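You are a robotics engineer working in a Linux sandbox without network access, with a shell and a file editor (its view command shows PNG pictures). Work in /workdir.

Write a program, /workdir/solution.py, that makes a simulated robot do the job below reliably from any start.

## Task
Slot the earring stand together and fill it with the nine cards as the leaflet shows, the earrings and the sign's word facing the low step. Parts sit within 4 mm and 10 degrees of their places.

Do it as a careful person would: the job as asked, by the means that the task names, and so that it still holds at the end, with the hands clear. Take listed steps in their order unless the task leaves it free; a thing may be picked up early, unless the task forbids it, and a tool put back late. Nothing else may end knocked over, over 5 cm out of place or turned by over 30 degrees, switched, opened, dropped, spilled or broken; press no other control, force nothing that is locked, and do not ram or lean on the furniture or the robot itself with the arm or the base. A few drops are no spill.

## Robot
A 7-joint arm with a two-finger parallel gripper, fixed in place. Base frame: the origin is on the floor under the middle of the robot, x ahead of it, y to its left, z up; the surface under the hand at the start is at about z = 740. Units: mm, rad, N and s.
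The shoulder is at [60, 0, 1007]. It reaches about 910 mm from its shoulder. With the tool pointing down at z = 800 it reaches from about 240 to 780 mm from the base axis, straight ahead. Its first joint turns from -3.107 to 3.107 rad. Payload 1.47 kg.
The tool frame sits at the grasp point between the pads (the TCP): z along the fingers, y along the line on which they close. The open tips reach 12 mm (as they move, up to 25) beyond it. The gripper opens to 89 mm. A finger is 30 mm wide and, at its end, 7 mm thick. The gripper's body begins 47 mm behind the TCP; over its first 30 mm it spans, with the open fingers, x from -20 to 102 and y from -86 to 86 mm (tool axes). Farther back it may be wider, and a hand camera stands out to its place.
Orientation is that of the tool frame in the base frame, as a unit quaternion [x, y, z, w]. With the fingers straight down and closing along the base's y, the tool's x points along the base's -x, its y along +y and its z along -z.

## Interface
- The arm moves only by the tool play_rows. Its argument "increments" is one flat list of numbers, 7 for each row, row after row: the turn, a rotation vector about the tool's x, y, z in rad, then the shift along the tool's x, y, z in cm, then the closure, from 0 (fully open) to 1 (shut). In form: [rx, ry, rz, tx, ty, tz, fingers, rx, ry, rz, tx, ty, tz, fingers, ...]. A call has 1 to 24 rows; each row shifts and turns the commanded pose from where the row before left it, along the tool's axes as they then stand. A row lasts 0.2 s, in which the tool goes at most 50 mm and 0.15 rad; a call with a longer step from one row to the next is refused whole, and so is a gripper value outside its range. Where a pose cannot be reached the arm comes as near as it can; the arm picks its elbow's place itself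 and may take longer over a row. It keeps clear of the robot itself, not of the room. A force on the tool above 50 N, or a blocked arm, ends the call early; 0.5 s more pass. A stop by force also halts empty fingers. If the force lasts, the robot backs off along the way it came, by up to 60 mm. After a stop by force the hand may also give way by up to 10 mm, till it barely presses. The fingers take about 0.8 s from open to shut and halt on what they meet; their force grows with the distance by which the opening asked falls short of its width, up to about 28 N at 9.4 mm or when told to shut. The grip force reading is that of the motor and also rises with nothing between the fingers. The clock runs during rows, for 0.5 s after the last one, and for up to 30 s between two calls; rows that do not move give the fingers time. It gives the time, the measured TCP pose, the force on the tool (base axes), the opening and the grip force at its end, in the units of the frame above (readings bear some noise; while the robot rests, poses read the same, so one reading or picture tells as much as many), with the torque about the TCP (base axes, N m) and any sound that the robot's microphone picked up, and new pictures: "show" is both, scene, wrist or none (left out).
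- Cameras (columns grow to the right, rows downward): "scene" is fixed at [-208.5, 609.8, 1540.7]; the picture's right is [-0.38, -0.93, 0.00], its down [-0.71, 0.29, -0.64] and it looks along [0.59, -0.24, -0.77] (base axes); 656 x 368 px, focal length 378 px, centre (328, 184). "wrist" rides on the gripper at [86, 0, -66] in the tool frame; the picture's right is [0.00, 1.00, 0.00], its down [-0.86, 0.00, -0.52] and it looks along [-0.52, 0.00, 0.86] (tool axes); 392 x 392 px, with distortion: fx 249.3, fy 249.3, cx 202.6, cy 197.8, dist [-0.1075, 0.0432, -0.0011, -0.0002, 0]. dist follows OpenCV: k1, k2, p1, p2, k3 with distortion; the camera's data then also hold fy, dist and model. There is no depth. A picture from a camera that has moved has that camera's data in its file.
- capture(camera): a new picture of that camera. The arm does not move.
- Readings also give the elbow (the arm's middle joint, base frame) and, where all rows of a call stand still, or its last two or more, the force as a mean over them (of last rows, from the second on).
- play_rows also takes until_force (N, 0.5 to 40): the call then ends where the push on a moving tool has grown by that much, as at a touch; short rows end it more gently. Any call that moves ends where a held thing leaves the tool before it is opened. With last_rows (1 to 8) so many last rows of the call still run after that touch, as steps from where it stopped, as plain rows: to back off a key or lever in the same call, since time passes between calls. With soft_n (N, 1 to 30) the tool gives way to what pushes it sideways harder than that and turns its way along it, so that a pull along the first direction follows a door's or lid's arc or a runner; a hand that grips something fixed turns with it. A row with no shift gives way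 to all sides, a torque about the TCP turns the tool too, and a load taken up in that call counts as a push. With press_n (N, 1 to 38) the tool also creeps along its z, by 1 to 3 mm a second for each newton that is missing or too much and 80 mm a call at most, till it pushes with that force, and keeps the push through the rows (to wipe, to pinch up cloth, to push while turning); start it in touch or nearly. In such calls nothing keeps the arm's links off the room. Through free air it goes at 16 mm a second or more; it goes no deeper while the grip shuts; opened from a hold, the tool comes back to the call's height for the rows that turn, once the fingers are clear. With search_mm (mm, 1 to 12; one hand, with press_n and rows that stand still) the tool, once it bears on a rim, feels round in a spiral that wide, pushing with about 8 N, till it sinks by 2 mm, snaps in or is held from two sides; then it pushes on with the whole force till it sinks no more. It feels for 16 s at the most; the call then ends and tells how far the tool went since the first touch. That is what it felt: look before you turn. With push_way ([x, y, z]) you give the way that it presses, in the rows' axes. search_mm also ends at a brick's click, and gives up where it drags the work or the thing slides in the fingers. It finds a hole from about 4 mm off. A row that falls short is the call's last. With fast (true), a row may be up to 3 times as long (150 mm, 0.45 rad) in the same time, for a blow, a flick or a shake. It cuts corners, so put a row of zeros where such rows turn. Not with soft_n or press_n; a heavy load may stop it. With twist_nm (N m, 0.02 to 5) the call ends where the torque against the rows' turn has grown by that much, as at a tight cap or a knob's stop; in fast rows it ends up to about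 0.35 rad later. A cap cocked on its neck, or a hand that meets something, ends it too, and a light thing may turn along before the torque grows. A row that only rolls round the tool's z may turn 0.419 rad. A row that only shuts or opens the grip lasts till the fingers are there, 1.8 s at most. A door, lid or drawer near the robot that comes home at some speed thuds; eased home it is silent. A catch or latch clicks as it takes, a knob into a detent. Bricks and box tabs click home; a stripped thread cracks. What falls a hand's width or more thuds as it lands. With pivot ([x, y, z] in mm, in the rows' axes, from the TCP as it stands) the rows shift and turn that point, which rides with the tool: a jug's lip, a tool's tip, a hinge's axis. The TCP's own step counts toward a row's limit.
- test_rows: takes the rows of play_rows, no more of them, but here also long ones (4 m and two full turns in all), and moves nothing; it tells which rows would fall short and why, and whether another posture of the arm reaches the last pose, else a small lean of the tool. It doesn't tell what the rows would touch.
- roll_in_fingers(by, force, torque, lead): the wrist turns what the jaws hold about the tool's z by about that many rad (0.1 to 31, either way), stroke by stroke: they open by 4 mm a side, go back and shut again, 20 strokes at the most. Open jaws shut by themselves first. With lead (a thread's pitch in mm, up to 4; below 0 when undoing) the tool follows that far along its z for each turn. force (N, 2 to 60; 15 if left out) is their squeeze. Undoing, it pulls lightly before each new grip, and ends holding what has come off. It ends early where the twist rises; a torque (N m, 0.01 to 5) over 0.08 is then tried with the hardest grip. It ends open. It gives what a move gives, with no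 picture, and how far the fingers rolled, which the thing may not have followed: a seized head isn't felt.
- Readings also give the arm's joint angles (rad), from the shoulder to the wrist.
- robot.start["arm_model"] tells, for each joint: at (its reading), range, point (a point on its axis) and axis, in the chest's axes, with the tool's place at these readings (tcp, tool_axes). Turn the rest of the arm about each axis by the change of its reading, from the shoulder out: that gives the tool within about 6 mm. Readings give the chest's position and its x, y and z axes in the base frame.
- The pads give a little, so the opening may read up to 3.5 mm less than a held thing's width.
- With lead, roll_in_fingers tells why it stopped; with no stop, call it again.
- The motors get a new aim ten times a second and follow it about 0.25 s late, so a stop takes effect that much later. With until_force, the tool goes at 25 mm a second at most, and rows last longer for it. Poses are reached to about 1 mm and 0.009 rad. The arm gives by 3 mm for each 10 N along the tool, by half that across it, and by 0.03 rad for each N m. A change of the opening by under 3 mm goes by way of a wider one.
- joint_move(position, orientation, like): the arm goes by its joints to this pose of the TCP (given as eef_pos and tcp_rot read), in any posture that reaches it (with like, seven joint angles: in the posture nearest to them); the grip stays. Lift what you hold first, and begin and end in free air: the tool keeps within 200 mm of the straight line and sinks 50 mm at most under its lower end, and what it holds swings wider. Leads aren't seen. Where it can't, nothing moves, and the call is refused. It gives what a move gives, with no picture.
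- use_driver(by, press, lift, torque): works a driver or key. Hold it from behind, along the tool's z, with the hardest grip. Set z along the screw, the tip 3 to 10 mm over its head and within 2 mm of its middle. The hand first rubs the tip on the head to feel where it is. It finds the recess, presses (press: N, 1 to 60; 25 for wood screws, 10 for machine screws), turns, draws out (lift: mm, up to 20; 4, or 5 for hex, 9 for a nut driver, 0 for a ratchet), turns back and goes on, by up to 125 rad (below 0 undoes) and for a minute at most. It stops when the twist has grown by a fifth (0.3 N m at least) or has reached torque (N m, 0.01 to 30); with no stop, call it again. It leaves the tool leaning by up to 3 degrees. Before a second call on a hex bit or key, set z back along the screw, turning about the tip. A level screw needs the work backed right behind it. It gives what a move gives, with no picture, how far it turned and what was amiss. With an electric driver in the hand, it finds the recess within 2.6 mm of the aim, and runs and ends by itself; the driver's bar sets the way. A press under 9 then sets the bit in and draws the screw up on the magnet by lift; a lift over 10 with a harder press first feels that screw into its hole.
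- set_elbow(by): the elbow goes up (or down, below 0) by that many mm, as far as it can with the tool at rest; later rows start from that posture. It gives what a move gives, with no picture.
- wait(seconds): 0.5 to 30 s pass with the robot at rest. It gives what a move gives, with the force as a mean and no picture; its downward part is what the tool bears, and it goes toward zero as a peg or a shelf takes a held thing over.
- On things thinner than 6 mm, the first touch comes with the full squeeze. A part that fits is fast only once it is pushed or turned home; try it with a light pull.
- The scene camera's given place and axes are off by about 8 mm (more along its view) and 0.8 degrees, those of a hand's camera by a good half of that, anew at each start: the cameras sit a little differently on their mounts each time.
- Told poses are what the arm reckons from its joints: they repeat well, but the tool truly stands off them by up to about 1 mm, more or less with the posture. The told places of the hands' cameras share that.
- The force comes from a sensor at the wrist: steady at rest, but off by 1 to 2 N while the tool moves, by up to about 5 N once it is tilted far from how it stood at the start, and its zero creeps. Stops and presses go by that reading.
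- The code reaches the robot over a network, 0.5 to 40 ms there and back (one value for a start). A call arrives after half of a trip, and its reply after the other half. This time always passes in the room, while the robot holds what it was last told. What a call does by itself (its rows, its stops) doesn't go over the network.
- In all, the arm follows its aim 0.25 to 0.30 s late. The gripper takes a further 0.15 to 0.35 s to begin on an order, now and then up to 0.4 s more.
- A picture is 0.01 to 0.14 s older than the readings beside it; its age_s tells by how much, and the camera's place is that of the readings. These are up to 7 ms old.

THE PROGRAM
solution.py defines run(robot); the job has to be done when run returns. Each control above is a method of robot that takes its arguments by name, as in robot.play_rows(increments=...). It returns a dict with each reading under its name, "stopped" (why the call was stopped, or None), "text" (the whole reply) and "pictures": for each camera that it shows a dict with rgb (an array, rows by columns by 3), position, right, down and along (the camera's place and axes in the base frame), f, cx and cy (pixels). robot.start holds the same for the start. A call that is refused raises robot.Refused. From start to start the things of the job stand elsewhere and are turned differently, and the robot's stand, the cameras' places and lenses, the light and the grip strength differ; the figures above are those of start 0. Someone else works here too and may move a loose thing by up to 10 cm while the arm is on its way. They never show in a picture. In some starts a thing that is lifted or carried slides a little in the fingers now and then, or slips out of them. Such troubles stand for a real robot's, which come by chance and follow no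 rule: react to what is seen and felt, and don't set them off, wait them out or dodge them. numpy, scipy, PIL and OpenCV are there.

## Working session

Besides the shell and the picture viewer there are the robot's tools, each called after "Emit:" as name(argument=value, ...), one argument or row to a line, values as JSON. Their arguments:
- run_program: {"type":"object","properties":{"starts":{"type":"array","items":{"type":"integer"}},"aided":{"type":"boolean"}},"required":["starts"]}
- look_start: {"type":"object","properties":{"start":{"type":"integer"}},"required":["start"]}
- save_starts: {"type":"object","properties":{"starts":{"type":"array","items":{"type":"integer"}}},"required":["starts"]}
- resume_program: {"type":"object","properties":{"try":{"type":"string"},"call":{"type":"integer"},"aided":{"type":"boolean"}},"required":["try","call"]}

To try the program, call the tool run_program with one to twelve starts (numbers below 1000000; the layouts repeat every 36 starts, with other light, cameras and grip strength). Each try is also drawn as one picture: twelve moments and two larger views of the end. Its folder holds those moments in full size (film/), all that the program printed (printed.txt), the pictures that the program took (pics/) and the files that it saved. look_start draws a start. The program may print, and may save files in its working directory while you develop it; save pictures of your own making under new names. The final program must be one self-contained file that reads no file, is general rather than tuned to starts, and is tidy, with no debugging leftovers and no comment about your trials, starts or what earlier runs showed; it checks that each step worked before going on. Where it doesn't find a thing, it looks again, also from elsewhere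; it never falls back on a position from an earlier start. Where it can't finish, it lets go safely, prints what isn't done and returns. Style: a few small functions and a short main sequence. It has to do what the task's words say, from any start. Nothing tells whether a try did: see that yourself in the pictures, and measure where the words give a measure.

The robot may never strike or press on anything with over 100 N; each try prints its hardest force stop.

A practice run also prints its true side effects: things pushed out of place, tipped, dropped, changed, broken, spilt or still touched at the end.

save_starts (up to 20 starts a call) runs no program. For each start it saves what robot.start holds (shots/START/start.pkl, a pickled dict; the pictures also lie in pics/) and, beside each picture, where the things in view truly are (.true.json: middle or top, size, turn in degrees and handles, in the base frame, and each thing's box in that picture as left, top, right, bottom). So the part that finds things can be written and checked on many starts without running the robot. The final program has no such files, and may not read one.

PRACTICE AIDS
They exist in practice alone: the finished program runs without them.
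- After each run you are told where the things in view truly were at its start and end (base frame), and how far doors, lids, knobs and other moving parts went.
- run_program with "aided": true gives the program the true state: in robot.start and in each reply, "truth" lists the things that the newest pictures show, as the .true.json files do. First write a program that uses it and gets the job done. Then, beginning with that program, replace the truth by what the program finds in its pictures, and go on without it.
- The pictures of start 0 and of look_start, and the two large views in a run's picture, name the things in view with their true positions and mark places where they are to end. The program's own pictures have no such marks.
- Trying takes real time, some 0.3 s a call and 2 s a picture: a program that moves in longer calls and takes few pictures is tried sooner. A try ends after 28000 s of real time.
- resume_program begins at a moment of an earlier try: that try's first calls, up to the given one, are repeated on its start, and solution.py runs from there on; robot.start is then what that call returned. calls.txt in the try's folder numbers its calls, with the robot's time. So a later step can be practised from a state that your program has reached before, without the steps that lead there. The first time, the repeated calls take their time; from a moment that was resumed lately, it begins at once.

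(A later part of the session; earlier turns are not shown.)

```bash
cd /workdir && ls && wc -l src/*.py tmp/*.py && cat src/a_geom.py
```

```text
lib0.py
pics
runs
shots
solution.py
src
start0
tmp
  235 src/a_geom.py
  180 src/b_vision.py
  102 src/c_search.py
  122 src/d_arm.py
  108 src/e_bench.py
  162 src/f_survey.py
  302 src/g_hand.py
   33 tmp/cal.py
   11 tmp/calls.py
   12 tmp/col.py
   51 tmp/common.py
   59 tmp/dbg.py
   29 tmp/geo.py
   29 tmp/he.py
   44 tmp/he2.py
    6 tmp/leaf.py
   15 tmp/lf.py
    8 tmp/logs.py
    8 tmp/mk.py
   14 tmp/mont.py
   11 tmp/r1.py
   18 tmp/r2.py
   19 tmp/rel.py
   22 tmp/rel2.py
   20 tmp/show.py
    6 tmp/survey.py
   23 tmp/t1.py
   30 tmp/t10.py
    5 tmp/t2.py
    4 tmp/t3.py
   23 tmp/t4.py
   16 tmp/t5.py
   23 tmp/t6.py
   15 tmp/t7.py
   45 tmp/t8.py
   10 tmp/t9.py
 1820 total
"""Slot the earring stand together and fill it with the nine cards (mm, rad, N).

Every part is found by fitting its outline to the hand camera's pictures. Poses are
4x4 matrices in the base frame. A part's own x is its length, y its thickness, z up.
"""
import itertools

import cv2
import numpy as np
from scipy.optimize import least_squares, linear_sum_assignment
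from scipy.spatial.transform import Rotation

# The leaflet's plan: one row for each rail from the low step up, left to right.
LEAFLET = [["red disc", "teal disc", "yellow disc"],
           ["teal drop", "yellow drop", "red drop"],
           ["yellow bar", "red bar", "teal bar"]]
SIDE_X = 85.0
SEATS = [(-52.0, 22.0), (-8.0, 56.0), (36.0, 90.0)]
CARD_X = [-54.0, 0.0, 54.0]
POST_NOTCH = (64.8, 157.3)
TABLE, BOARD_THICKNESS = 740.0, 12.0


class Trouble(Exception):
    """A step did not work."""


# ---------------------------------------------------------------- geometry

def pose(shift=(0, 0, 0), turn=(0, 0, 0)):
    T = np.eye(4)
    T[:3, :3] = cv2.Rodrigues(np.array(turn, float))[0]
    T[:3, 3] = shift
    return T


def turned(x=0.0, y=0.0, z=0.0):
    return pose(turn=(x, y, z))


def raised(T, height):
    return pose((0, 0, height)) @ T


def levelled(T):
    return pose(T[:3, 3], (0, 0, np.arctan2(T[1, 0], T[0, 0])))


def inv(T):
    return np.linalg.inv(T)


def apply(T, points):
    return np.asarray(points, float) @ T[:3, :3].T + T[:3, 3]


def twist(T):
    """Shift and rotation vector of a pose."""
    return np.r_[T[:3, 3], Rotation.from_matrix(T[:3, :3]).as_rotvec()]


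def untwist(x):
    return pose(x[:3], x[3:6])


def unit(v):
    return v / np.maximum(np.linalg.norm(v, axis=-1, keepdims=True), 1e-9)


def wrap(angle):
    return (angle + np.pi) % (2 * np.pi) - np.pi


def outline_edges(outline, half, step):
    """Samples (point, tangent, two face normals) on the edges of an x-z outline, y = +-half."""
    corners = np.array([(x, 0, z) for x, z in outline], float)
    tangents = unit(np.roll(corners, -1, 0) - corners)
    normals = np.cross([0, 1, 0], tangents)
    across = np.array([0.0, 1.0, 0.0])
    edges = []
    for i, corner in enumerate(corners):
        length = np.linalg.norm(corners[(i + 1) % len(corners)] - corner)
        for s, side in itertools.product(spread(length, step), (across, -across)):
            edges.append([corner + s * tangents[i] + half * side, tangents[i], normals[i], side])
        for s in spread(2 * half, step):
            edges.append([corner + (s - half) * across, across, normals[i - 1], normals[i]])
    return np.array(edges)


def spread(length, step):
    """Sample places along an edge; short edges are sampled more densely."""
    count = int(max(length / step, min(length / 1.5, 6), 2))
    return (np.arange(count) + 1) * length / (count + 1)


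def box_edges(box, step):
    x0, x1, y0, y1, z0, z1 = box
    edges = outline_edges([(x0, z0), (x1, z0), (x1, z1), (x0, z1)], (y1 - y0) / 2, step)
    edges[:, 0, 1] += (y0 + y1) / 2
    return edges


def rim_edges(x, y, z, half_x, half_y, step):
    """Samples round a rectangle that is drawn on an upward face."""
    edges = box_edges((x - half_x, x + half_x, y - half_y, y + half_y, z - 1, z), step)
    edges = edges[edges[:, 0, 2] > z - 1e-6]
    edges[:, 2:] = (0, 0, 1)
    return edges


class Shape:
    """Edge samples for seeing a thing, and boxes (x0, x1, y0, y1, z0, z1) that fill it.

    tone tells how it mostly differs from its background: lighter, redder, yellower.
    """

    def __init__(self, edges, boxes, tone=(0, 0, 0)):
        self.edges, self.tone = np.concatenate(edges), unit(np.array(tone, float))
        self.boxes = np.array(boxes, float)
        self.corners = np.array([c for b in self.boxes
                                 for c in itertools.product(b[:2], b[2:4], b[4:])])


def flat_shape(columns, half, step, marks=(), extra=(), tone=(0, 0, 0)):
    """A shape made of adjoining upright columns (x0, x1, bottom, top)."""
    under = [p for x0, x1, z, _ in columns for p in ((x0, z), (x1, z))]
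    over = [p for x0, x1, _, z in columns for p in ((x0, z), (x1, z))]
    ring = under + over[::-1]
    outline = [p for p in ring if ring.count(p) == 1]
    boxes = [(x0, x1, -half, half, z0, z1) for x0, x1, z0, z1 in columns]
    return Shape([outline_edges(outline, half, step), *marks], boxes + list(extra), tone)


def notched(bottom, top, depth):
    xs = [-100, -SIDE_X - 3.4, -SIDE_X + 3.4, SIDE_X - 3.4, SIDE_X + 3.4, 100]
    return [(xs[i], xs[i + 1], bottom + depth * (i % 2), top) for i in range(5)]


BASE = flat_shape([(-110, 110, -18, 0)], 80, 6,
                  [rim_edges(x, 0, 0, 4.7, 51.7, 12) for x in (-SIDE_X, SIDE_X)])
SIDE = flat_shape([(-72, -64.4, 0, 27), (-64.4, -50, 0, 22), (-50, -39.6, -11.5, 22),
                   (-39.6, -25.5, -11.5, 27), (-25.5, -20.4, -11.5, 61), (-20.4, 4.4, -11.5, 56),
                   (4.4, 18.5, -11.5, 61), (18.5, 23.6, -11.5, 95), (23.6, 48.4, -11.5, 90),
                   (48.4, 50, -11.5, 95), (50, 55.8, 0, 95), (55.8, 62.4, 0, 173.5),
                   (62.4, 67.2, 0, 157.3), (67.2, 73.7, 0, 173.5)], 3, 6, tone=(0.4, 0, 1))
RAIL = flat_shape(notched(-9, 9, 6), 12, 6, [rim_edges(x, 0, 9, 22.9, 2.8, 6) for x in CARD_X])
SIGN = flat_shape(notched(0, 42, 8), 2, 6, tone=(-0.6, -1, 0))
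CARD = flat_shape([(-21, 21, 0, 56)], 1, 3, extra=[(-19, 19, -6, -1, 13, 38)], tone=(1, 0, -0.8))

# The board's own frame lies on its mat, under the middle of the base as it is laid out.
CARD_HOLDERS = [(x, y) for y in (-150, -95, -40) for x in (-312, -250, -188)]
SIDE_HOLDERS = [(200, 52), (290, 52)]
SIGN_HOLDER = (-240, 65)
HOLDERS = ([(-345, -155, y - 12, y + 12, 0, 14) for y in (-150, -95, -40)]
           + [(x - 12, x + 12, y - 62, y + 62, 0, 14) for x, y in SIDE_HOLDERS]
           + [(x - 8, x + 8, 53, 77, 0, 14) for x in (-295, -185)])
BOARD = Shape([rim_edges(0, -25, 0, 354, 149, 10)] + [box_edges(b, 10) for b in HOLDERS[:5]],
              [(-360, 360, -180, 130, -BOARD_THICKNESS, 0)] + HOLDERS)


class Part:
    """A thing with its pose and, for the stand's parts, its place on the base and what bears it."""

    def __init__(self, name, shape, place=None, supports=()):
        self.name, self.shape, self.place, self.supports = name, shape, place, supports
        self.pose, self.seated, self.last_seen = None, False, None


def joined(parts):
    """The shape of these parts when each is in its place."""
    edges, boxes = [], []
    for part in parts:
        edges.append(part.shape.edges @ part.place[:3, :3].T)
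        edges[-1][:, 0] += part.place[:3, 3]
        ends = np.stack([apply(part.place, part.shape.boxes[:, k::2]) for k in (0, 1)], 2)
        boxes.extend(np.sort(ends).reshape(-1, 6))
    return Shape(edges, boxes)


def solids(T, boxes):
    """Boxes in the base frame, as rows of middle, half size and the three axes."""
    boxes = np.asarray(boxes, float)
    low, high = boxes[:, ::2], boxes[:, 1::2]
    axes = np.broadcast_to(T[:3, :3].T, (len(boxes), 3, 3))
    return np.concatenate([apply(T, (low + high) / 2)[:, None], (high - low)[:, None] / 2, axes], 1)


def solids_of(parts):
    return np.concatenate([np.zeros((0, 5, 3))]
                          + [solids(p.pose, p.shape.boxes) for p in parts if p.pose is not None])


def clearance(ones, others, enough=30.0):
    """The least gap between two sets of solids along their separating axes."""
    reach = [np.einsum("nk,nkj->nj", s[:, 1], np.abs(s[:, 2:])) for s in (ones, others)]
    apart = np.abs(ones[:, None, 0] - others[None, :, 0]) - reach[0][:, None] - reach[1][None]
    i, j = np.nonzero(apart.max(2) < enough)
    if not len(i):
        return enough
    a, b = ones[i], others[j]
    crossed = np.cross(a[:, 2:, None], b[:, None, 2:]).reshape(-1, 9, 3)
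    axes = np.concatenate([a[:, 2:], b[:, 2:], unit(crossed + 1e-6)], 1)
    gaps = np.abs(axes @ (a[:, 0] - b[:, 0])[..., None])
    for s in (a, b):
        gaps -= np.abs(axes @ s[:, 2:].transpose(0, 2, 1)) @ s[:, 1, :, None]
    return min(enough, gaps.max(1).min())


def hidden(points, eye, blocks):
    """Which points have a solid between them and the eye."""
    if not len(blocks) or not len(points):
        return np.zeros(len(points), bool)
    axes = blocks[:, 2:]
    start = np.einsum("bkj,bj->bk", axes, eye - blocks[:, 0])[:, :, None]
    rays = axes @ (points - eye).T + 1e-9
    half = blocks[:, 1, :, None]
    first, second = (-half - start) / rays, (half - start) / rays
    enter = np.maximum(np.minimum(first, second).max(1), 0)
    leave = np.minimum(np.maximum(first, second).min(1), 1)
    return np.maximum(leave - enter, 0).sum(0) * np.linalg.norm(points - eye, axis=1) > 0.9


def fingertip(width):
    """How far the tips reach beyond the TCP at this opening."""
    return np.sqrt(55 ** 2 - (width / 2 - 9) ** 2) - 30.5


def finger_boxes(width, margin=0.0):
    tip, inner = fingertip(width), width / 2
    boxes = [(-16, 16, inner, inner + 7, tip - 16, tip), (-16, 16, inner, inner + 12, tip - 39, tip - 16),
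             (-19, 19, inner + 1, inner + 24, tip - 54, tip - 39), (-19, 19, inner + 5, inner + 42, -90, tip - 54)]
    boxes = np.array(boxes) + margin * np.array([-1, 1, 0, 1, -1, 1])
    return np.r_[boxes, boxes[:, [0, 1, 3, 2, 4, 5]] * [1, 1, -1, -1, 1, 1]]
```

```bash
cd /workdir && cat src/b_vision.py src/c_search.py
```

```text
# ---------------------------------------------------------------- seeing

class View:
    """One picture with its camera; mount corrects the camera's told place."""

    def __init__(self, picture, mount=np.eye(4), tool=None, width=0.0):
        axes = np.stack([picture[k] for k in ("right", "down", "along")], 1)
        self.told = pose(picture["position"], Rotation.from_matrix(axes).as_rotvec())
        self.pose = self.told @ mount
        self.focal = np.array([picture["f"], picture.get("fy", picture["f"])])
        self.centre = np.array([picture["cx"], picture["cy"]]) - 0.5
        self.dist = np.array(picture.get("dist", np.zeros(5)), float)
        self.rgb = picture["rgb"].astype(np.float32)
        self.tool = tool
        self.fingers = solids_of([]) if tool is None else solids(tool, finger_boxes(width, 1.5))
        r, g, b = np.moveaxis(np.log(self.rgb + 40), 2, 0)
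        colour = cv2.GaussianBlur(np.dstack([r - g, g - b]), (0, 0), 0.6)
        self.tones = np.dstack([(r + g + b) / 3, 2.2 * colour])

    def pixels(self, local):
        """Pixels of points that are given in the camera's frame."""
        x, y = np.moveaxis(np.clip(local[..., :2] / np.maximum(local[..., 2:], 1), -3, 3), -1, 0)
        k1, k2, p1, p2, k3 = self.dist
        r2 = x * x + y * y
        scale = 1 + r2 * (k1 + r2 * (k2 + r2 * k3))
        bent = np.stack([x * scale + 2 * p1 * x * y + p2 * (r2 + 2 * x * x),
                         y * scale + 2 * p2 * x * y + p1 * (r2 + 2 * y * y)], -1)
        return bent * self.focal + self.centre

    def project(self, points):
        return self.pixels(apply(inv(self.pose), points))

    def inside(self, uv, margin=3):
        return ((uv > margin) & (uv < np.array(self.rgb.shape[1::-1]) - 1 - margin)).all(-1)

    def sees(self, points, blocks):
        seen = self.inside(self.project(points))
        seen[seen] = ~hidden(points[seen], self.pose[:3, 3], np.r_[blocks, self.fingers])
        return seen


def sample(image, uv, method=cv2.INTER_LINEAR):
    return cv2.remap(image, uv.astype(np.float32), None, method, borderMode=cv2.BORDER_REPLICATE)


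class Trace:
    """The visible edge samples of a shape in a view, and the contrast found across each."""

    STEP = 0.5

    def __init__(self, view, shape, T, blocks, reach):
        edges = shape.edges
        points = apply(T, edges[:, 0])
        sight = unit(view.pose[:3, 3] - points) @ T[:3, :3]
        facing = np.einsum("nkj,nj->nk", edges[:, 2:], sight)
        keep = (facing.max(1) > 0.02) & (np.abs(np.sum(edges[:, 1] * sight, 1)) < 0.99)
        keep[keep] = view.sees(points[keep], np.r_[blocks, solids(T, shape.boxes)])
        self.view, self.local, self.points = view, edges[keep, 0], points[keep]
        rim = facing[keep].min(1) < 0.02
        self.weight = np.where(rim, 1.0, 0.4)
        self.uv = view.project(self.points)
        self.along = unit(view.project(self.points + 0.2 * edges[keep, 1] @ T[:3, :3].T) - self.uv)
        self.normal = self.along[:, ::-1] * [1, -1]
        outward = view.project(self.points + 0.2 * edges[keep, 2:].sum(1) @ T[:3, :3].T) - self.uv
        self.rise = np.outer(-np.sign(np.sum(outward * self.normal, 1)) * rim, shape.tone)
        self.offsets = np.arange(-reach, reach + 0.1, self.STEP)
        self.contrast = self.profiles() if keep.any() else np.zeros((0, len(self.offsets)))

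    def profiles(self):
        across = np.r_[self.offsets[0] - self.STEP, self.offsets, self.offsets[-1] + self.STEP]
        line = self.uv[:, None] + across[:, None] * self.normal[:, None]
        tones = sum(sample(self.view.tones, line + s * self.along[:, None], cv2.INTER_CUBIC)
                    for s in (-0.9, 0, 0.9)) / 3
        change = tones[:, 2:] - tones[:, :-2]
        likely = np.clip(1 + 2 * np.einsum("nkj,nj->nk", unit(change), self.rise), 0.1, 1)
        return np.linalg.norm(change, axis=2) * likely

    def jacobian(self, frame):
        """How many pixels each sample moves across its edge for a small twist of the frame."""
        axes = frame[:3, :3].T
        moves = [*axes, *(np.cross(axis, self.points - frame[:3, 3]) for axis in axes)]
        return np.stack([np.sum((self.view.project(self.points + 1e-4 * m) - self.uv) * self.normal, 1)
                         for m in moves], 1) * 1e4

    def peaks(self, width):
        """Offset and trust of the likeliest edge near each sample."""
        c = self.contrast
        is_peak = (c[:, 1:-1] >= c[:, :-2]) & (c[:, 1:-1] > c[:, 2:])
        merit = is_peak * np.sqrt(c[:, 1:-1]) * np.exp(-0.5 * (self.offsets[1:-1] / width) ** 2)
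        rows, k = np.arange(len(c)), merit.argmax(1) + 1
        left, top, right = c[rows, k - 1], c[rows, k], c[rows, k + 1]
        fine = np.clip(0.5 * (left - right) / np.minimum(left - 2 * top + right, -1e-6), -0.5, 0.5)
        return self.offsets[k] + fine * self.STEP, strength(top) * is_peak[rows, k - 1]


def strength(contrast):
    return contrast ** 2 / (contrast ** 2 + 0.09 ** 2)


def best_shift(traces, frame, sigma, sharpness):
    """Random search for the twist that lays most samples on edges."""
    J = np.concatenate([t.jacobian(frame) for t in traces]) * sigma / Trace.STEP
    weight = np.concatenate([t.weight for t in traces])
    contrast = np.concatenate([t.contrast for t in traces]).astype(np.float32)
    table = contrast / (contrast + 0.15)
    if sharpness > 15:
        table = 3 * strength(contrast) * (contrast >= cv2.dilate(contrast, np.ones((1, 3))))
    rows, size = np.arange(len(table))[:, None], table.shape[1]
    random = np.random.default_rng(sharpness)
    tries = random.normal(size=(2000, 6)) * np.linspace(0, 1.4, 2000)[:, None]
    for blur in np.geomspace(np.clip(size / sharpness, 1.5, 7), 1.3, 6):
        smooth = cv2.GaussianBlur(table, (0, 1), blur)
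        index = np.clip(np.rint(J @ tries.T + size // 2), 0, size - 1).astype(int)
        merit = weight @ smooth[rows, index] / weight.sum() - 0.003 * np.sum(tries ** 2, 1)
        best = tries[np.argsort(-merit)[:30]]
        step = np.linalg.cholesky(inv(J.T @ J / len(J) / (0.7 * blur) ** 2 + 5 * np.eye(6)))
        tries = np.r_[best, np.repeat(best, 20, 0) + random.normal(size=(600, 6)) @ step.T]
    return best[0] * sigma


def polish(shape, T, guess, views, blocks, sigma, joint):
    """Draw the samples onto the nearest edges. Gives the pose, its score and its way from the guess."""
    for width in (2.0, 1.5, 1.3):
        traces = [Trace(v, shape, T, blocks, 4) for v in views]
        J = np.concatenate([t.jacobian(T @ joint) for t in traces])
        offset, trust = np.concatenate([t.peaks(width) for t in traces], 1)
        weight = np.concatenate([t.weight for t in traces])
        drift, step = twist(inv(guess @ joint) @ T @ joint), np.zeros(6)
        for _ in range(5):
            w = weight * trust / (1 + ((offset - J @ step) / (0.45 * width)) ** 2)
            step = np.linalg.solve(J.T * w @ J + np.diag(sigma ** -2), J.T @ (w * offset) - drift / sigma ** 2)
        T = T @ joint @ untwist(step) @ inv(joint)
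    on_edge = trust * np.exp(-0.5 * ((offset - J @ step) / 0.8) ** 2)
    return T, weight @ on_edge / (weight.sum() + 2), np.sum(((drift + step) / sigma) ** 2)


def fit(shape, guess, views, blocks, sigma, pivot=(0, 0, 0)):
    """Refine a pose that is known to within sigma (a twist about the part's point pivot).

    Gives the pose and the share of its visible outline that lies on edges.
    """
    sigma, joint = np.array(sigma, float), pose(pivot)
    traces = [Trace(v, shape, guess, blocks, 1) for v in views]
    views = [t.view for t in traces if len(t.uv) > 5]
    if not views:
        return guess, 0.0
    sway = np.concatenate([np.linalg.norm(t.jacobian(guess @ joint) * sigma, axis=1) for t in traces])
    reach = int(np.clip(2.5 * np.percentile(sway, 95) + 3, 4, 60))
    traces = [Trace(v, shape, guess, blocks, reach) for v in views]
    starts = [guess @ joint @ untwist(best_shift(traces, guess @ joint, sigma, sharpness)) @ inv(joint)
              for sharpness in (14, 20, 30)]
    return max((polish(shape, T, guess, views, blocks, sigma, joint) for T in starts),
               key=lambda result: result[1] - 0.002 * result[2])[:2]


def best_fit(shape, guesses, *options):
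    return max((fit(shape, guess, *options) for guess in guesses), key=lambda result: result[1])


def calibrate(sightings, parts):
    """The camera's mount and the level poses of the parts that best explain the sightings."""
    traces = [(parts.index(part), Trace(view, part.shape, T, blocks, 4)) for part, view, T, blocks in sightings]
    found = [trace.peaks(1.3) for _, trace in traces]
    scale = np.array([8] * 3 + [0.012] * 3 + [30, 30, 3, 0.1] * len(parts))

    def unpack(x):
        x = x * scale
        return untwist(x), [p.pose @ pose(v[:3], (0, 0, v[3])) for p, v in zip(parts, x[6:].reshape(-1, 4))]

    def errors(x):
        (mount, poses), rows = unpack(x), [x]
        for (k, trace), (offset, trust) in zip(traces, found):
            uv = trace.view.pixels(apply(inv(trace.view.told @ mount) @ poses[k], trace.local))
            rows.append((np.sum((uv - trace.uv) * trace.normal, 1) - offset) * trust * trace.weight)
        return np.concatenate(rows)

    rough = least_squares(errors, np.zeros(len(scale)), loss="soft_l1").x
    return unpack(least_squares(errors, rough, loss="cauchy", f_scale=0.6).x)


def grid(frame, extent, cell):
    x, y = np.meshgrid(np.arange(*extent[:2], cell), np.arange(*extent[2:], cell))
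    return apply(frame, np.dstack([x, y, 0 * x]))


def ground_map(views, frame, extent, cell, measure, blocks):
    """The mean of measure(view) over a grid in the frame's x-y plane; NaN where nothing sees it."""
    points = grid(frame, extent, cell)
    total = count = 0
    for view in views:
        seen = np.array([view.sees(row, blocks) for row in points])
        total, count = total + seen * sample(measure(view), view.project(points)), count + seen
    return np.where(count > 0, total / np.maximum(count, 1), np.nan).astype(np.float32)


def best_places(values, extent, cell, pattern, radius, headings, count):
    """Poses in the map's plane at which pattern(x, y) matches the map best, best first."""
    x, y = np.meshgrid(*[np.arange(-(radius // cell), radius // cell + 1) * cell] * 2)
    best, heading = np.full(values.shape, -np.inf, np.float32), np.zeros(values.shape)
    for angle in headings:
        c, s = np.cos(angle), np.sin(angle)
        kernel = pattern(c * x + s * y, c * y - s * x).astype(np.float32)
        merit = cv2.filter2D(np.nan_to_num(values), -1, kernel / np.abs(kernel).sum(),
                             borderType=cv2.BORDER_CONSTANT)
        heading[merit > best] = angle
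        best = np.maximum(best, merit)
    rows, cols = np.nonzero(best >= cv2.dilate(best, np.ones((9, 9))))
    order = np.argsort(-best[rows, cols])[:count]
    return [pose((extent[0] + cell * j, extent[2] + cell * i, 0), (0, 0, heading[i, j]))
            for i, j in zip(rows[order], cols[order])]


def board_guesses(views, height):
    """Likely poses of the board: a blue mat with wood round it and the base in its middle."""
    def blueness(view):
        return np.clip(np.log((view.rgb[..., 2] + 10) / (view.rgb[..., 0] + 10)) + 0.2, -0.25, 0.35)

    def pattern(x, y):
        mat = (abs(x) < 354) & (abs(y + 25) < 149)
        near = (abs(x) < 420) & (y > -215) & (y < 160)
        base = (abs(x) < 110) & (abs(y) < 80)
        cluttered = (abs(x) > 145) & (abs(x) < 345) & ((y < -25) | (abs(x - 245) < 60))
        plus, minus = mat & ~base & ~cluttered, near & ~mat | base
        return plus / plus.sum() - minus / minus.sum()

    level, extent = pose((0, 0, height)), (-700, 1300, -1200, 1200)
    values = ground_map(views, level, extent, 8, blueness, solids_of([]))
    places = best_places(values, extent, 8, pattern, 480, np.radians(np.arange(0, 360, 3)), 30)
    return [level @ T for T in places if T[:2, 1] @ T[:2, 3] > 200][:2]


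def centring(views):
    """The swing of the camera about the distant work that centres the shut fingers."""
    front = pose((16, 0, 0)) @ turned(z=np.pi / 2) @ turned(x=np.pi / 2)
    light = np.max([sample(v.tones[..., 0], v.project(grid(v.tool @ front, (-20, 20.1, -14, 2), 0.2)))
                    for v in views], 0)
    offset = 0.2 * np.mean(np.nonzero(light < (light.min() + light.max()) / 2)[1]) - 20
    return pose((0, 0, 270)) @ turned(y=np.clip(offset, -2.5, 2.5) / 182) @ pose((0, 0, -270))


def mat_colour(view, board):
    uv = view.project(apply(board, [(x, y, 0) for x in range(-330, 340, 15) for y in range(-150, 110, 15)]))
    colours = sample(view.rgb, uv[view.inside(uv)][None])[0] + 1
    bluest = np.argsort(colours[:, 0] / colours[:, 2])[:len(colours) // 2]
    return np.median(colours[bluest], 0)


def log_colours(view, mat):
    """The picture's log red, green and blue, balanced so that the mat has its usual colour."""
    return np.moveaxis(np.log(cv2.GaussianBlur(view.rgb, (0, 0), 0.8) * (85, 104, 114) / mat + 12), 2, 0)


def walnut(r, g, b):
    return np.clip(((r - g) - 0.45 * (g - b) - 0.12 * np.maximum(g - 4.83, 0) - 0.02) / 0.07, 0, 1)


def patch(length, width):
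    """The pattern of a rectangle that stands out from what is round it."""
    def pattern(x, y):
        inner = (abs(x) < length / 2) & (abs(y) < width / 2)
        ring = (abs(x) < length / 2 + 14) & (abs(y) < width / 2 + 14) & ~inner
        return inner / inner.sum() - 0.7 * ring / ring.sum()
    return pattern


COLOURS = {"red": lambda r, g, b: 1.0 * (r - g > 0.45), "teal": lambda r, g, b: 1.0 * (g - r > 0.35),
           "yellow": lambda r, g, b: 1.0 * (g - b > 0.65)}
EARRINGS = {"disc": lambda x, z: np.hypot(x, z - 29) < 8.5,
            "bar": lambda x, z: (abs(x) < 4.3) & (abs(z - 25.5) < 13.5),
            "drop": lambda x, z: (np.hypot(x, z - 23) < 7) | (z > 23) & (abs(x) < 0.42 * (40 - z))}


def likeness(name, T, views, mat, blocks):
    """How well the face of the card at T shows the earrings of that name, from 0 to 1."""
    colour, form = name.split()
    shown = ground_map(views, T @ pose((0, -5, 0), (np.pi / 2, 0, 0)), (-21, 22, 10, 44), 1,
                       lambda view: COLOURS[colour](*log_colours(view, mat)), blocks)
    x, z = np.meshgrid(np.arange(-21, 22), np.arange(10, 44))
    drawn = EARRINGS[form](abs(x) - 10, z)
    return np.nansum(np.minimum(shown, drawn)) / (np.nansum(np.maximum(shown, drawn)) + 10)
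```

```bash
cd /workdir && cat src/d_arm.py src/e_bench.py src/f_survey.py
```

```text
# ---------------------------------------------------------------- moving

DOWN = turned(x=np.pi)
OPEN = 89.0
BODY = [(-24, 24, -50, 50, -95, -68), (-38, 38, -52, 52, -150, -95), (-42, 42, -42, 42, -290, -150),
        (68, 104, -16, 16, -88, -47), (30, 80, -8, 8, -125, -70), (-60, -36, -22, 22, -120, -72)]


def hand_solids(tool, width):
    return solids(tool, np.r_[finger_boxes(width), BODY])


class Arm:
    """The robot, with a running estimate of its commanded pose (the aim)."""

    def __init__(self, robot):
        self.robot, self.closure, self.mount = robot, 0.0, np.eye(4)
        model = robot.start["arm_model"]
        joints = np.array(model["point"])
        self.shoulder = joints[1] + robot.start["chest position"]
        self.span = np.linalg.norm(joints[3] - joints[1]) + np.linalg.norm(joints[5] - joints[3])
        wrist, axis = model["tcp"] - joints[5], np.array(model["axis"][6])
        self.wrist_back, self.wrist_aside = wrist @ axis, np.linalg.norm(np.cross(wrist, axis))
        self.read(robot.start)
        self.aim, self.doubt = self.pose, 100 * self.SCATTER

    SCATTER = np.diag([0.35] * 3 + [0.003] * 3) ** 2

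    def read(self, reply):
        self.pose = pose(reply["eef_pos"], Rotation.from_quat(reply["tcp_rot"]).as_rotvec())
        self.width, self.force = reply["gripper_width"], np.array(reply["force"])
        self.reply = reply

    def track(self, goal):
        """Carry the aim on to the goal, and correct it by the measured pose."""
        back = inv(goal) @ self.aim
        carry = np.kron(np.eye(2), back[:3, :3])
        carry[:3, 3:] = np.cross(back[:3, 3], back[:3, :3].T).T
        self.doubt = carry @ self.doubt @ carry.T + 0.02 * self.SCATTER
        miss = twist(inv(goal) @ self.pose)
        total = self.doubt + self.SCATTER * (1 + self.force @ self.force)
        if self.reply["stopped"] or miss @ inv(total) @ miss > 60:
            self.aim, self.doubt = self.pose, 25 * self.SCATTER
        else:
            gain = self.doubt @ inv(total)
            self.aim, self.doubt = goal @ untwist(gain @ miss), self.doubt - gain @ self.doubt

    def play(self, path, **options):
        """Go through the poses, one row each. False if the arm was stopped or fell short."""
        for first in range(0, len(path), 24):
            poses = [self.aim] + path[first:first + 24]
            steps = [twist(inv(a) @ b) for a, b in zip(poses, poses[1:])]
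            rows = [float(v) for s in steps for v in (*s[3:], *s[:3] / 10, self.closure)]
            self.read(self.robot.play_rows(increments=rows, **options))
            self.track(poses[-1])
            miss = twist(inv(poses[-1]) @ self.aim)
            if self.reply["stopped"] or np.linalg.norm(miss[:3]) > 8 or np.linalg.norm(miss[3:]) > 0.025:
                return False
        return True

    def heading(self, tool):
        """The tool's bearing from the shoulder, and how far the camera's side is turned from it."""
        out = tool[:2, 3] - self.shoulder[:2]
        bearing = np.arctan2(out[1], out[0])
        return bearing, wrap(np.arctan2(tool[1, 0] + tool[0, 1], tool[0, 0] - tool[1, 1]) - bearing)

    def line(self, start, goal, step):
        """Poses along a straight line that turn the way the last joint allows."""
        h0, h1 = (sum(self.heading(T)) for T in (start, goal))
        upright = turned(z=-h0) @ start
        lean = twist(inv(upright) @ turned(z=-h1) @ goal)[3:]
        shift = goal[:3, 3] - start[:3, 3]
        count = int(max(np.linalg.norm(shift) / step, (abs(h1 - h0) + np.linalg.norm(lean)) / 0.12)) + 1
        path = []
        for s in np.arange(1, count + 1) / count:
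            path.append(turned(z=h0 + s * (h1 - h0)) @ upright @ pose(turn=s * lean))
            path[-1][:3, 3] = start[:3, 3] + s * shift
        return path

    def move(self, goal, step=15.0, **options):
        return self.play(self.line(self.aim, goal, step) + [goal], **options)

    def untwine(self):
        """Put the elbow back on top; it drifts aside in the course of the rows."""
        bearing, turn = self.heading(self.aim)
        try:
            self.read(self.robot.joint_move(position=self.aim[:3, 3].tolist(),
                                            orientation=Rotation.from_matrix(self.aim[:3, :3]).as_quat().tolist(),
                                            like=[bearing, 0.3, 0, 1.7, 0, 1.1, -turn]))
        except self.robot.Refused:
            return
        self.aim, self.doubt = self.pose, 25 * self.SCATTER

    def grip(self, width):
        closure = float(np.clip(1 - width / OPEN, 0, 1))
        if closure != self.closure:
            self.closure = closure
            self.play([self.aim] * 5)

    def stretch(self, tool):
        """The distance from the shoulder to the wrist at this pose."""
        axis = tool[:3, 2]
        out = tool[:3, 3] - self.wrist_back * axis - self.shoulder
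        return np.hypot(out @ axis, np.linalg.norm(np.cross(out, axis)) - self.wrist_aside)

    def spare_reach(self, tool):
        stretch = self.stretch(tool)
        return min(self.span - stretch, stretch - 170, 200 * (2.75 - abs(self.heading(tool)[1])))

    def within_reach(self, tool):
        """The pose, drawn toward or pushed from the shoulder as far as is needed."""
        for _ in range(40):
            stretch = self.stretch(tool)
            excess = stretch - np.clip(stretch, 190, self.span - 12)
            tool = pose(np.r_[-excess * unit(tool[:2, 3] - self.shoulder[:2]), 0]) @ tool
        return tool

    def look(self):
        picture = self.robot.capture(camera="wrist")["pictures"]["wrist"]
        return View(picture, self.mount, self.pose, self.width)


# ---------------------------------------------------------------- the bench

NUDGED = (2, 2, 0.7, 0.002, 0.002, 0.012)
SEEN = 0.5


class Bench:
    """What is known of the board and the parts, and the ways to move among them."""

    def __init__(self, robot):
        self.arm = Arm(robot)
        self.board, self.base = Part("board", BOARD), Part("base", BASE, np.eye(4))
        self.sides = [Part(f"{name} side", SIDE, pose((x, 0, 0), (0, 0, np.pi / 2)), [self.base])
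                      for name, x in (("left", -SIDE_X), ("right", SIDE_X))]
        self.rails = [Part(f"{name} rail", RAIL, pose((0, y, z + 3)), self.sides)
                      for name, (y, z) in zip(("low", "middle", "top"), SEATS)]
        self.cards = [Part(name, CARD, rail.place @ pose((x, 0, 0)), [rail])
                      for rail, row in zip(self.rails, LEAFLET) for name, x in zip(row[::-1], CARD_X[::-1])]
        self.sign = Part("sign", SIGN, pose((0, POST_NOTCH[0], POST_NOTCH[1] - 8)), self.sides)
        self.parts = [self.board, self.base, *self.sides, *self.rails, *self.cards, self.sign]
        self.base.seated = True
        self.held = self.hold = self.origin = self.mat = None

    def others(self, *parts):
        if self.held:
            self.held.pose = self.arm.pose @ self.hold
        return solids_of([p for p in self.parts if p not in parts])

    def obstacles(self, *parts):
        """The other parts, the table, and the room behind the board where the leaflet stands."""
        room = [(-900, 900, -400, 600, -60, -BOARD_THICKNESS), (-380, 380, 190, 500, -12, 60),
                (-380, 380, 225, 500, 60, 150), (-380, 380, 270, 500, 150, 270)]
        return np.r_[self.others(*parts), solids(self.board.pose, room)]

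    def room(self, tools, width, obstacles, load=None, hold=None, enough=30.0):
        """The least gap that the hand and its load keep at these poses."""
        moving = [hand_solids(T, width) for T in tools]
        moving += [solids(T @ hold, load.shape.boxes) for T in tools if load]
        return clearance(np.concatenate(moving), obstacles, enough)

    def route(self, goal):
        """The stops on the way to the goal: up, across and down, as high as the things need."""
        arm, obstacles, routes = self.arm, self.obstacles(self.held), []
        for lift in (0, 25, 50, 80, 120, 160, 200, 240):
            top = max(arm.aim[2, 3], goal[2, 3]) + lift
            stops = [arm.aim, *(arm.within_reach(raised(T, top - T[2, 3])) for T in (arm.aim, goal)), goal]
            up, across, down = (self.room(arm.line(a, b, 12), arm.width, obstacles, self.held, self.hold)
                                for a, b in zip(stops, stops[1:]))
            routes.append((min(across, 20) + 3 * min(up, down, 4) - lift / 100, stops))
            if across >= 20 and min(up, down) >= 4:
                break
        return max(routes, key=lambda route: route[0])[1]

    def untwine(self):
        arm = self.arm
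        for lift in range(0, 300, 30):
            above = arm.within_reach(raised(arm.aim, lift))
            if self.room([above], arm.width, self.obstacles(self.held), self.held, self.hold, 55) >= 55:
                arm.move(above, 30)
                return arm.untwine()

    def travel(self, goal):
        arm = self.arm
        if abs(arm.reply["joint angles"][2]) > 0.7:
            self.untwine()
        stops = self.route(goal)
        path = [T for a, b in zip(stops, stops[1:]) for T in arm.line(a, b, 25 if self.held else 40)]
        if not arm.play(path + [goal] * 2):
            raise Trouble("the arm was stopped on its way")

    def over(self, x, y, z, heading, pitch):
        """A tool pose in the board's frame; the camera is on the side that heading (degrees) gives."""
        return self.board.pose @ pose((x, y, z), (0, 0, np.radians(heading))) @ DOWN @ turned(y=pitch)

    def look_from(self, tool):
        self.travel(self.arm.within_reach(tool))
        return self.arm.look()

    def look_at(self, point, toward, distance):
        """A picture of the point, taken from that direction."""
        arm, obstacles, options = self.arm, self.obstacles(self.held), []
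        lean = pose(point, Rotation.align_vectors([toward], [(0, 0, 1)])[0].as_rotvec())
        for back, angle in itertools.product((0, 50, 100, 150), np.arange(16) * np.pi / 8):
            eye = lean @ pose((0, 0, distance + back), (0, 0, angle))
            wanted = eye @ DOWN @ turned(y=0.42) @ pose((-86, 0, 66))
            tool = arm.within_reach(wanted)
            cost = (back / 100 + np.linalg.norm(tool - wanted) / 100 + np.arccos(-tool[2, 2])
                    + 0.1 * abs(arm.heading(tool)[1] - arm.heading(arm.aim)[1]))
            gap = self.room([tool], arm.width, obstacles, self.held, self.hold)
            options.append((cost + 30 - gap + max(-arm.spare_reach(tool), 0), tool))
        return self.look_from(min(options, key=lambda option: option[0])[1])

    def refit(self, part, views, sigma, pivot=(0, 0, 0)):
        """Correct a part's pose if the pictures show it about there."""
        T, score = fit(part.shape, part.pose, views, self.others(part), sigma, pivot)
        if score > SEEN:
            part.pose = T
        return score > SEEN

    def places(self, views, measure, size, height, extent, count, blocks):
        """Level poses at which the pictures show a patch of that colour and size."""
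        frame = raised(self.board.pose, height)
        values = ground_map(views, frame, extent, 4, lambda v: measure(*log_colours(v, self.mat)), blocks)
        headings = np.radians(np.arange(-90, 90, 2))
        return [frame @ T for T in best_places(values, extent, 4, patch(*size), np.hypot(*size) / 2 + 20,
                                               headings, count)]


# ---------------------------------------------------------------- finding the parts

WORK_AREA = (-440, 500, -260, 190)


def lay_out(bench, board):
    """Expect the parts in the board's holders."""
    bench.board.pose = board
    bench.sign.pose = board @ pose((*SIGN_HOLDER, 0))
    for side, (x, y) in zip(bench.sides, SIDE_HOLDERS):
        side.pose = board @ pose((x, y, 14), (0, 0, np.pi / 2))
    for card, (x, y) in zip(bench.cards, CARD_HOLDERS):
        card.pose = board @ pose((x, y + 0.4, 6), (0.14, 0, 0))


def find_board(bench):
    scene = View(bench.arm.robot.start["pictures"]["scene"])
    for x, guess in itertools.product((20, -60, 100), board_guesses([scene], TABLE + BOARD_THICKNESS)):
        lay_out(bench, guess)
        view = bench.look_from(bench.over(x, -30, 260, 180, 0.3))
        bench.mat = mat_colour(view, guess)
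        place, = bench.places([view], walnut, (220, 160), 18, (-270, 270, -220, 200), 1, solids_of([]))
        T, score = fit(BASE, place, [view], solids_of([]), (5, 5, 8, 0.012, 0.012, 0.025))
        if score > SEEN:
            bench.base.pose = raised(levelled(T), place[2, 3] - T[2, 3])
            lay_out(bench, raised(bench.base.pose, -18))
            return view
    raise Trouble("the board was not found")


def find_mount(bench, views):
    """Work out how the camera really sits on the hand, from its pictures of the board and the base."""
    sightings = []
    for view, part in itertools.product(views, (bench.board, bench.base)):
        blocks = bench.others(part, bench.board)
        T, score = fit(part.shape, part.pose, [view], blocks, (8, 8, 8, 0.012, 0.012, 0.015))
        sightings += [(part, view, T, blocks)] * int(score > 0.55)
    mount, (board, bench.base.pose) = calibrate(sightings, [bench.board, bench.base])
    lay_out(bench, board)
    for view in views:
        view.pose = view.told @ mount
    bench.arm.mount = mount @ centring(views)
    note("mount", (twist(mount) * K).round(2), (twist(bench.arm.mount) * K).round(2), len(sightings))


def name_cards(bench, above):
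    fronts = [bench.look_from(bench.over(-250, y - 20, 105, 255, -0.2)) for y in (-150, -95, -40)]
    for card in bench.cards:
        bench.refit(card, [above] + fronts, (1, 1, 1, 0.04, 0.005, 0.01))
    table = [[likeness(other.name, card.pose, [fronts[i // 3]], bench.mat, bench.others(card))
              for i, card in enumerate(bench.cards)] for other in bench.cards]
    poses = [bench.cards[i].pose for i in linear_sum_assignment(table, maximize=True)[1]]
    note("cards", linear_sum_assignment(table, maximize=True)[1], np.max(table, 1).round(2))
    for card, T in zip(bench.cards, poses):
        card.pose = T


def upper_face(T):
    """The quarter turns about its x that bring a lying part's frame nearest to upright."""
    return int(np.rint(np.arctan2(-T[2, 1], T[2, 2]) / (np.pi / 2))) % 4


def settled(bench, T):
    """A rail that lies well within the mat lies flat on it."""
    x, y, z = apply(inv(bench.board.pose), T[:3, 3])
    face = turned(x=upper_face(T) * np.pi / 2)
    if abs(x) < 350 and abs(y + 25) < 145 and z < 15 and abs(T[2, 0]) < 0.04:
        return levelled(T @ face) @ inv(face)
    return T


def fit_rail(bench, guess, views, blocks):
    rolls = [guess @ turned(x=roll) for roll in np.arange(8) * np.pi / 4]
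    T, score = best_fit(RAIL, rolls, views, blocks, (8, 3, 5, 0.15, 0.03, 0.025))
    return settled(bench, T), score


def walnut_share(bench, T, views, blocks):
    """How much of a rail's length at T shows walnut."""
    strip = ground_map(views, raised(T @ turned(x=upper_face(T) * np.pi / 2), 4), (-92, 93, -4, 5), 4,
                       lambda view: walnut(*log_colours(view, bench.mat)), blocks)
    return np.sum(strip > 0.15) / max(np.sum(strip >= 0), 30)


def find_rails(bench, views, heights=(12,)):
    """Give the rails whose place isn't known the likeliest places in the pictures."""
    for rail in [rail for rail in bench.rails if rail.pose is None]:
        blocks = bench.others()
        places = [raised(T, -5) for height in heights
                  for T in bench.places(views, walnut, (200, 24), height, WORK_AREA, 2, blocks)]
        found = [fit_rail(bench, T, views, blocks) for T in places
                 if clearance(solids(T, RAIL.boxes), solids_of(bench.rails)) > -8]
        found = [(score * walnut_share(bench, T, views, blocks), T) for T, score in found]
        merit, T = max(found, key=lambda f: f[0], default=(0, None))
        note("rail", round(merit, 2))
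        rail.pose = T if merit > 0.25 else None


def inspect_rail(bench, rail):
    """Look at a rail from both of its sides to see which way up it lies."""
    across = levelled(rail.pose)[:3, 1]
    bench.arm.grip(OPEN)
    views = [bench.look_at(rail.pose[:3, 3], (0, 0, 1) + side * across, 210) for side in (0.45, -0.45)]
    T, score = fit_rail(bench, rail.pose, views, bench.others(rail))
    note("inspect", round(score, 2), (twist(inv(rail.pose) @ T) * K).round(1), upper_face(T))
    rail.pose = T if score > SEEN and walnut_share(bench, T, views, bench.others(rail)) > 0.8 else None


def see_stand(bench, view, guesses, sigma):
    """Move the base and what is seated on it to where the picture shows them."""
    stand = [part for part in bench.parts if part.seated]
    frame = [part for part in stand if part.shape is not CARD]
    T, score = best_fit(joined(frame), guesses, [view], bench.others(*frame), sigma)
    if score > 0.45:
        moved = T @ inv(bench.base.pose)
        for part in stand:
            part.pose = moved @ part.pose
    return score > 0.45


def find_stand(bench):
    """Search for a base that is no longer where it was."""
    for stop in [(20, -40, 330, 180, 0.4), (0, -80, 330, 90, 0.3), (100, -40, 330, 150, 0.3)]:
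        view = bench.look_from(bench.over(*stop))
        places = bench.places([view], walnut, (220, 160), 18, (-270, 270, -220, 200), 3, solids_of([]))
        places = [T @ turned(z=np.pi * (T[:3, 0] @ bench.base.pose[:3, 0] < 0)) for T in places]
        if see_stand(bench, view, places + [levelled(bench.base.pose)], (8, 8, 1, 0.002, 0.002, 0.05)):
            return
    raise Trouble("the stand was not found")


def survey(bench):
    bench.arm.grip(0)
    views = [find_board(bench)]
    for stop in [(270, -40, 260, 180, 0.5), (330, -80, 260, 110, 0.4), (0, -50, 140, 90, 0.15),
                 (40, -20, 130, 180, 0.5), (-60, -20, 130, 180, -0.25), (-230, -80, 200, 180, 0.4)]:
        views.append(bench.look_from(bench.over(*stop)))
    find_mount(bench, views)
    bench.arm.grip(OPEN)
    name_cards(bench, views[-1])
    bench.refit(bench.sign, views, (8, 1, 0.5, 0.01, 0.003, 0.01))
    for side in bench.sides:
        bench.refit(side, views, (1, 1, 0.5, 0.01, 0.005, 0.01))
    find_rails(bench, views[:3])


def find_again(bench, part):
    """Search for a part that is not where it was expected."""
    bench.arm.grip(OPEN)
    near = bench.base.pose[:3, 3] if part.last_seen is None else part.last_seen[:3, 3]
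    x, y, _ = apply(inv(bench.board.pose), near)
    views = [bench.look_from(bench.over(x + 30, y - 20, 260, 180, 0.45))]
    for stop in [(x, y - 60, 260, 90, 0.45), (280, -60, 260, 150, 0.45), (20, -40, 280, 180, 0.4),
                 (-230, -60, 260, 180, 0.45)]:
        views.append(bench.look_from(bench.over(*stop)))
        if part.shape is RAIL:
            find_rails(bench, views, (12, 30, 55, 85))
        if part.pose is not None:
            return
    raise GiveUp("it was not found")
```

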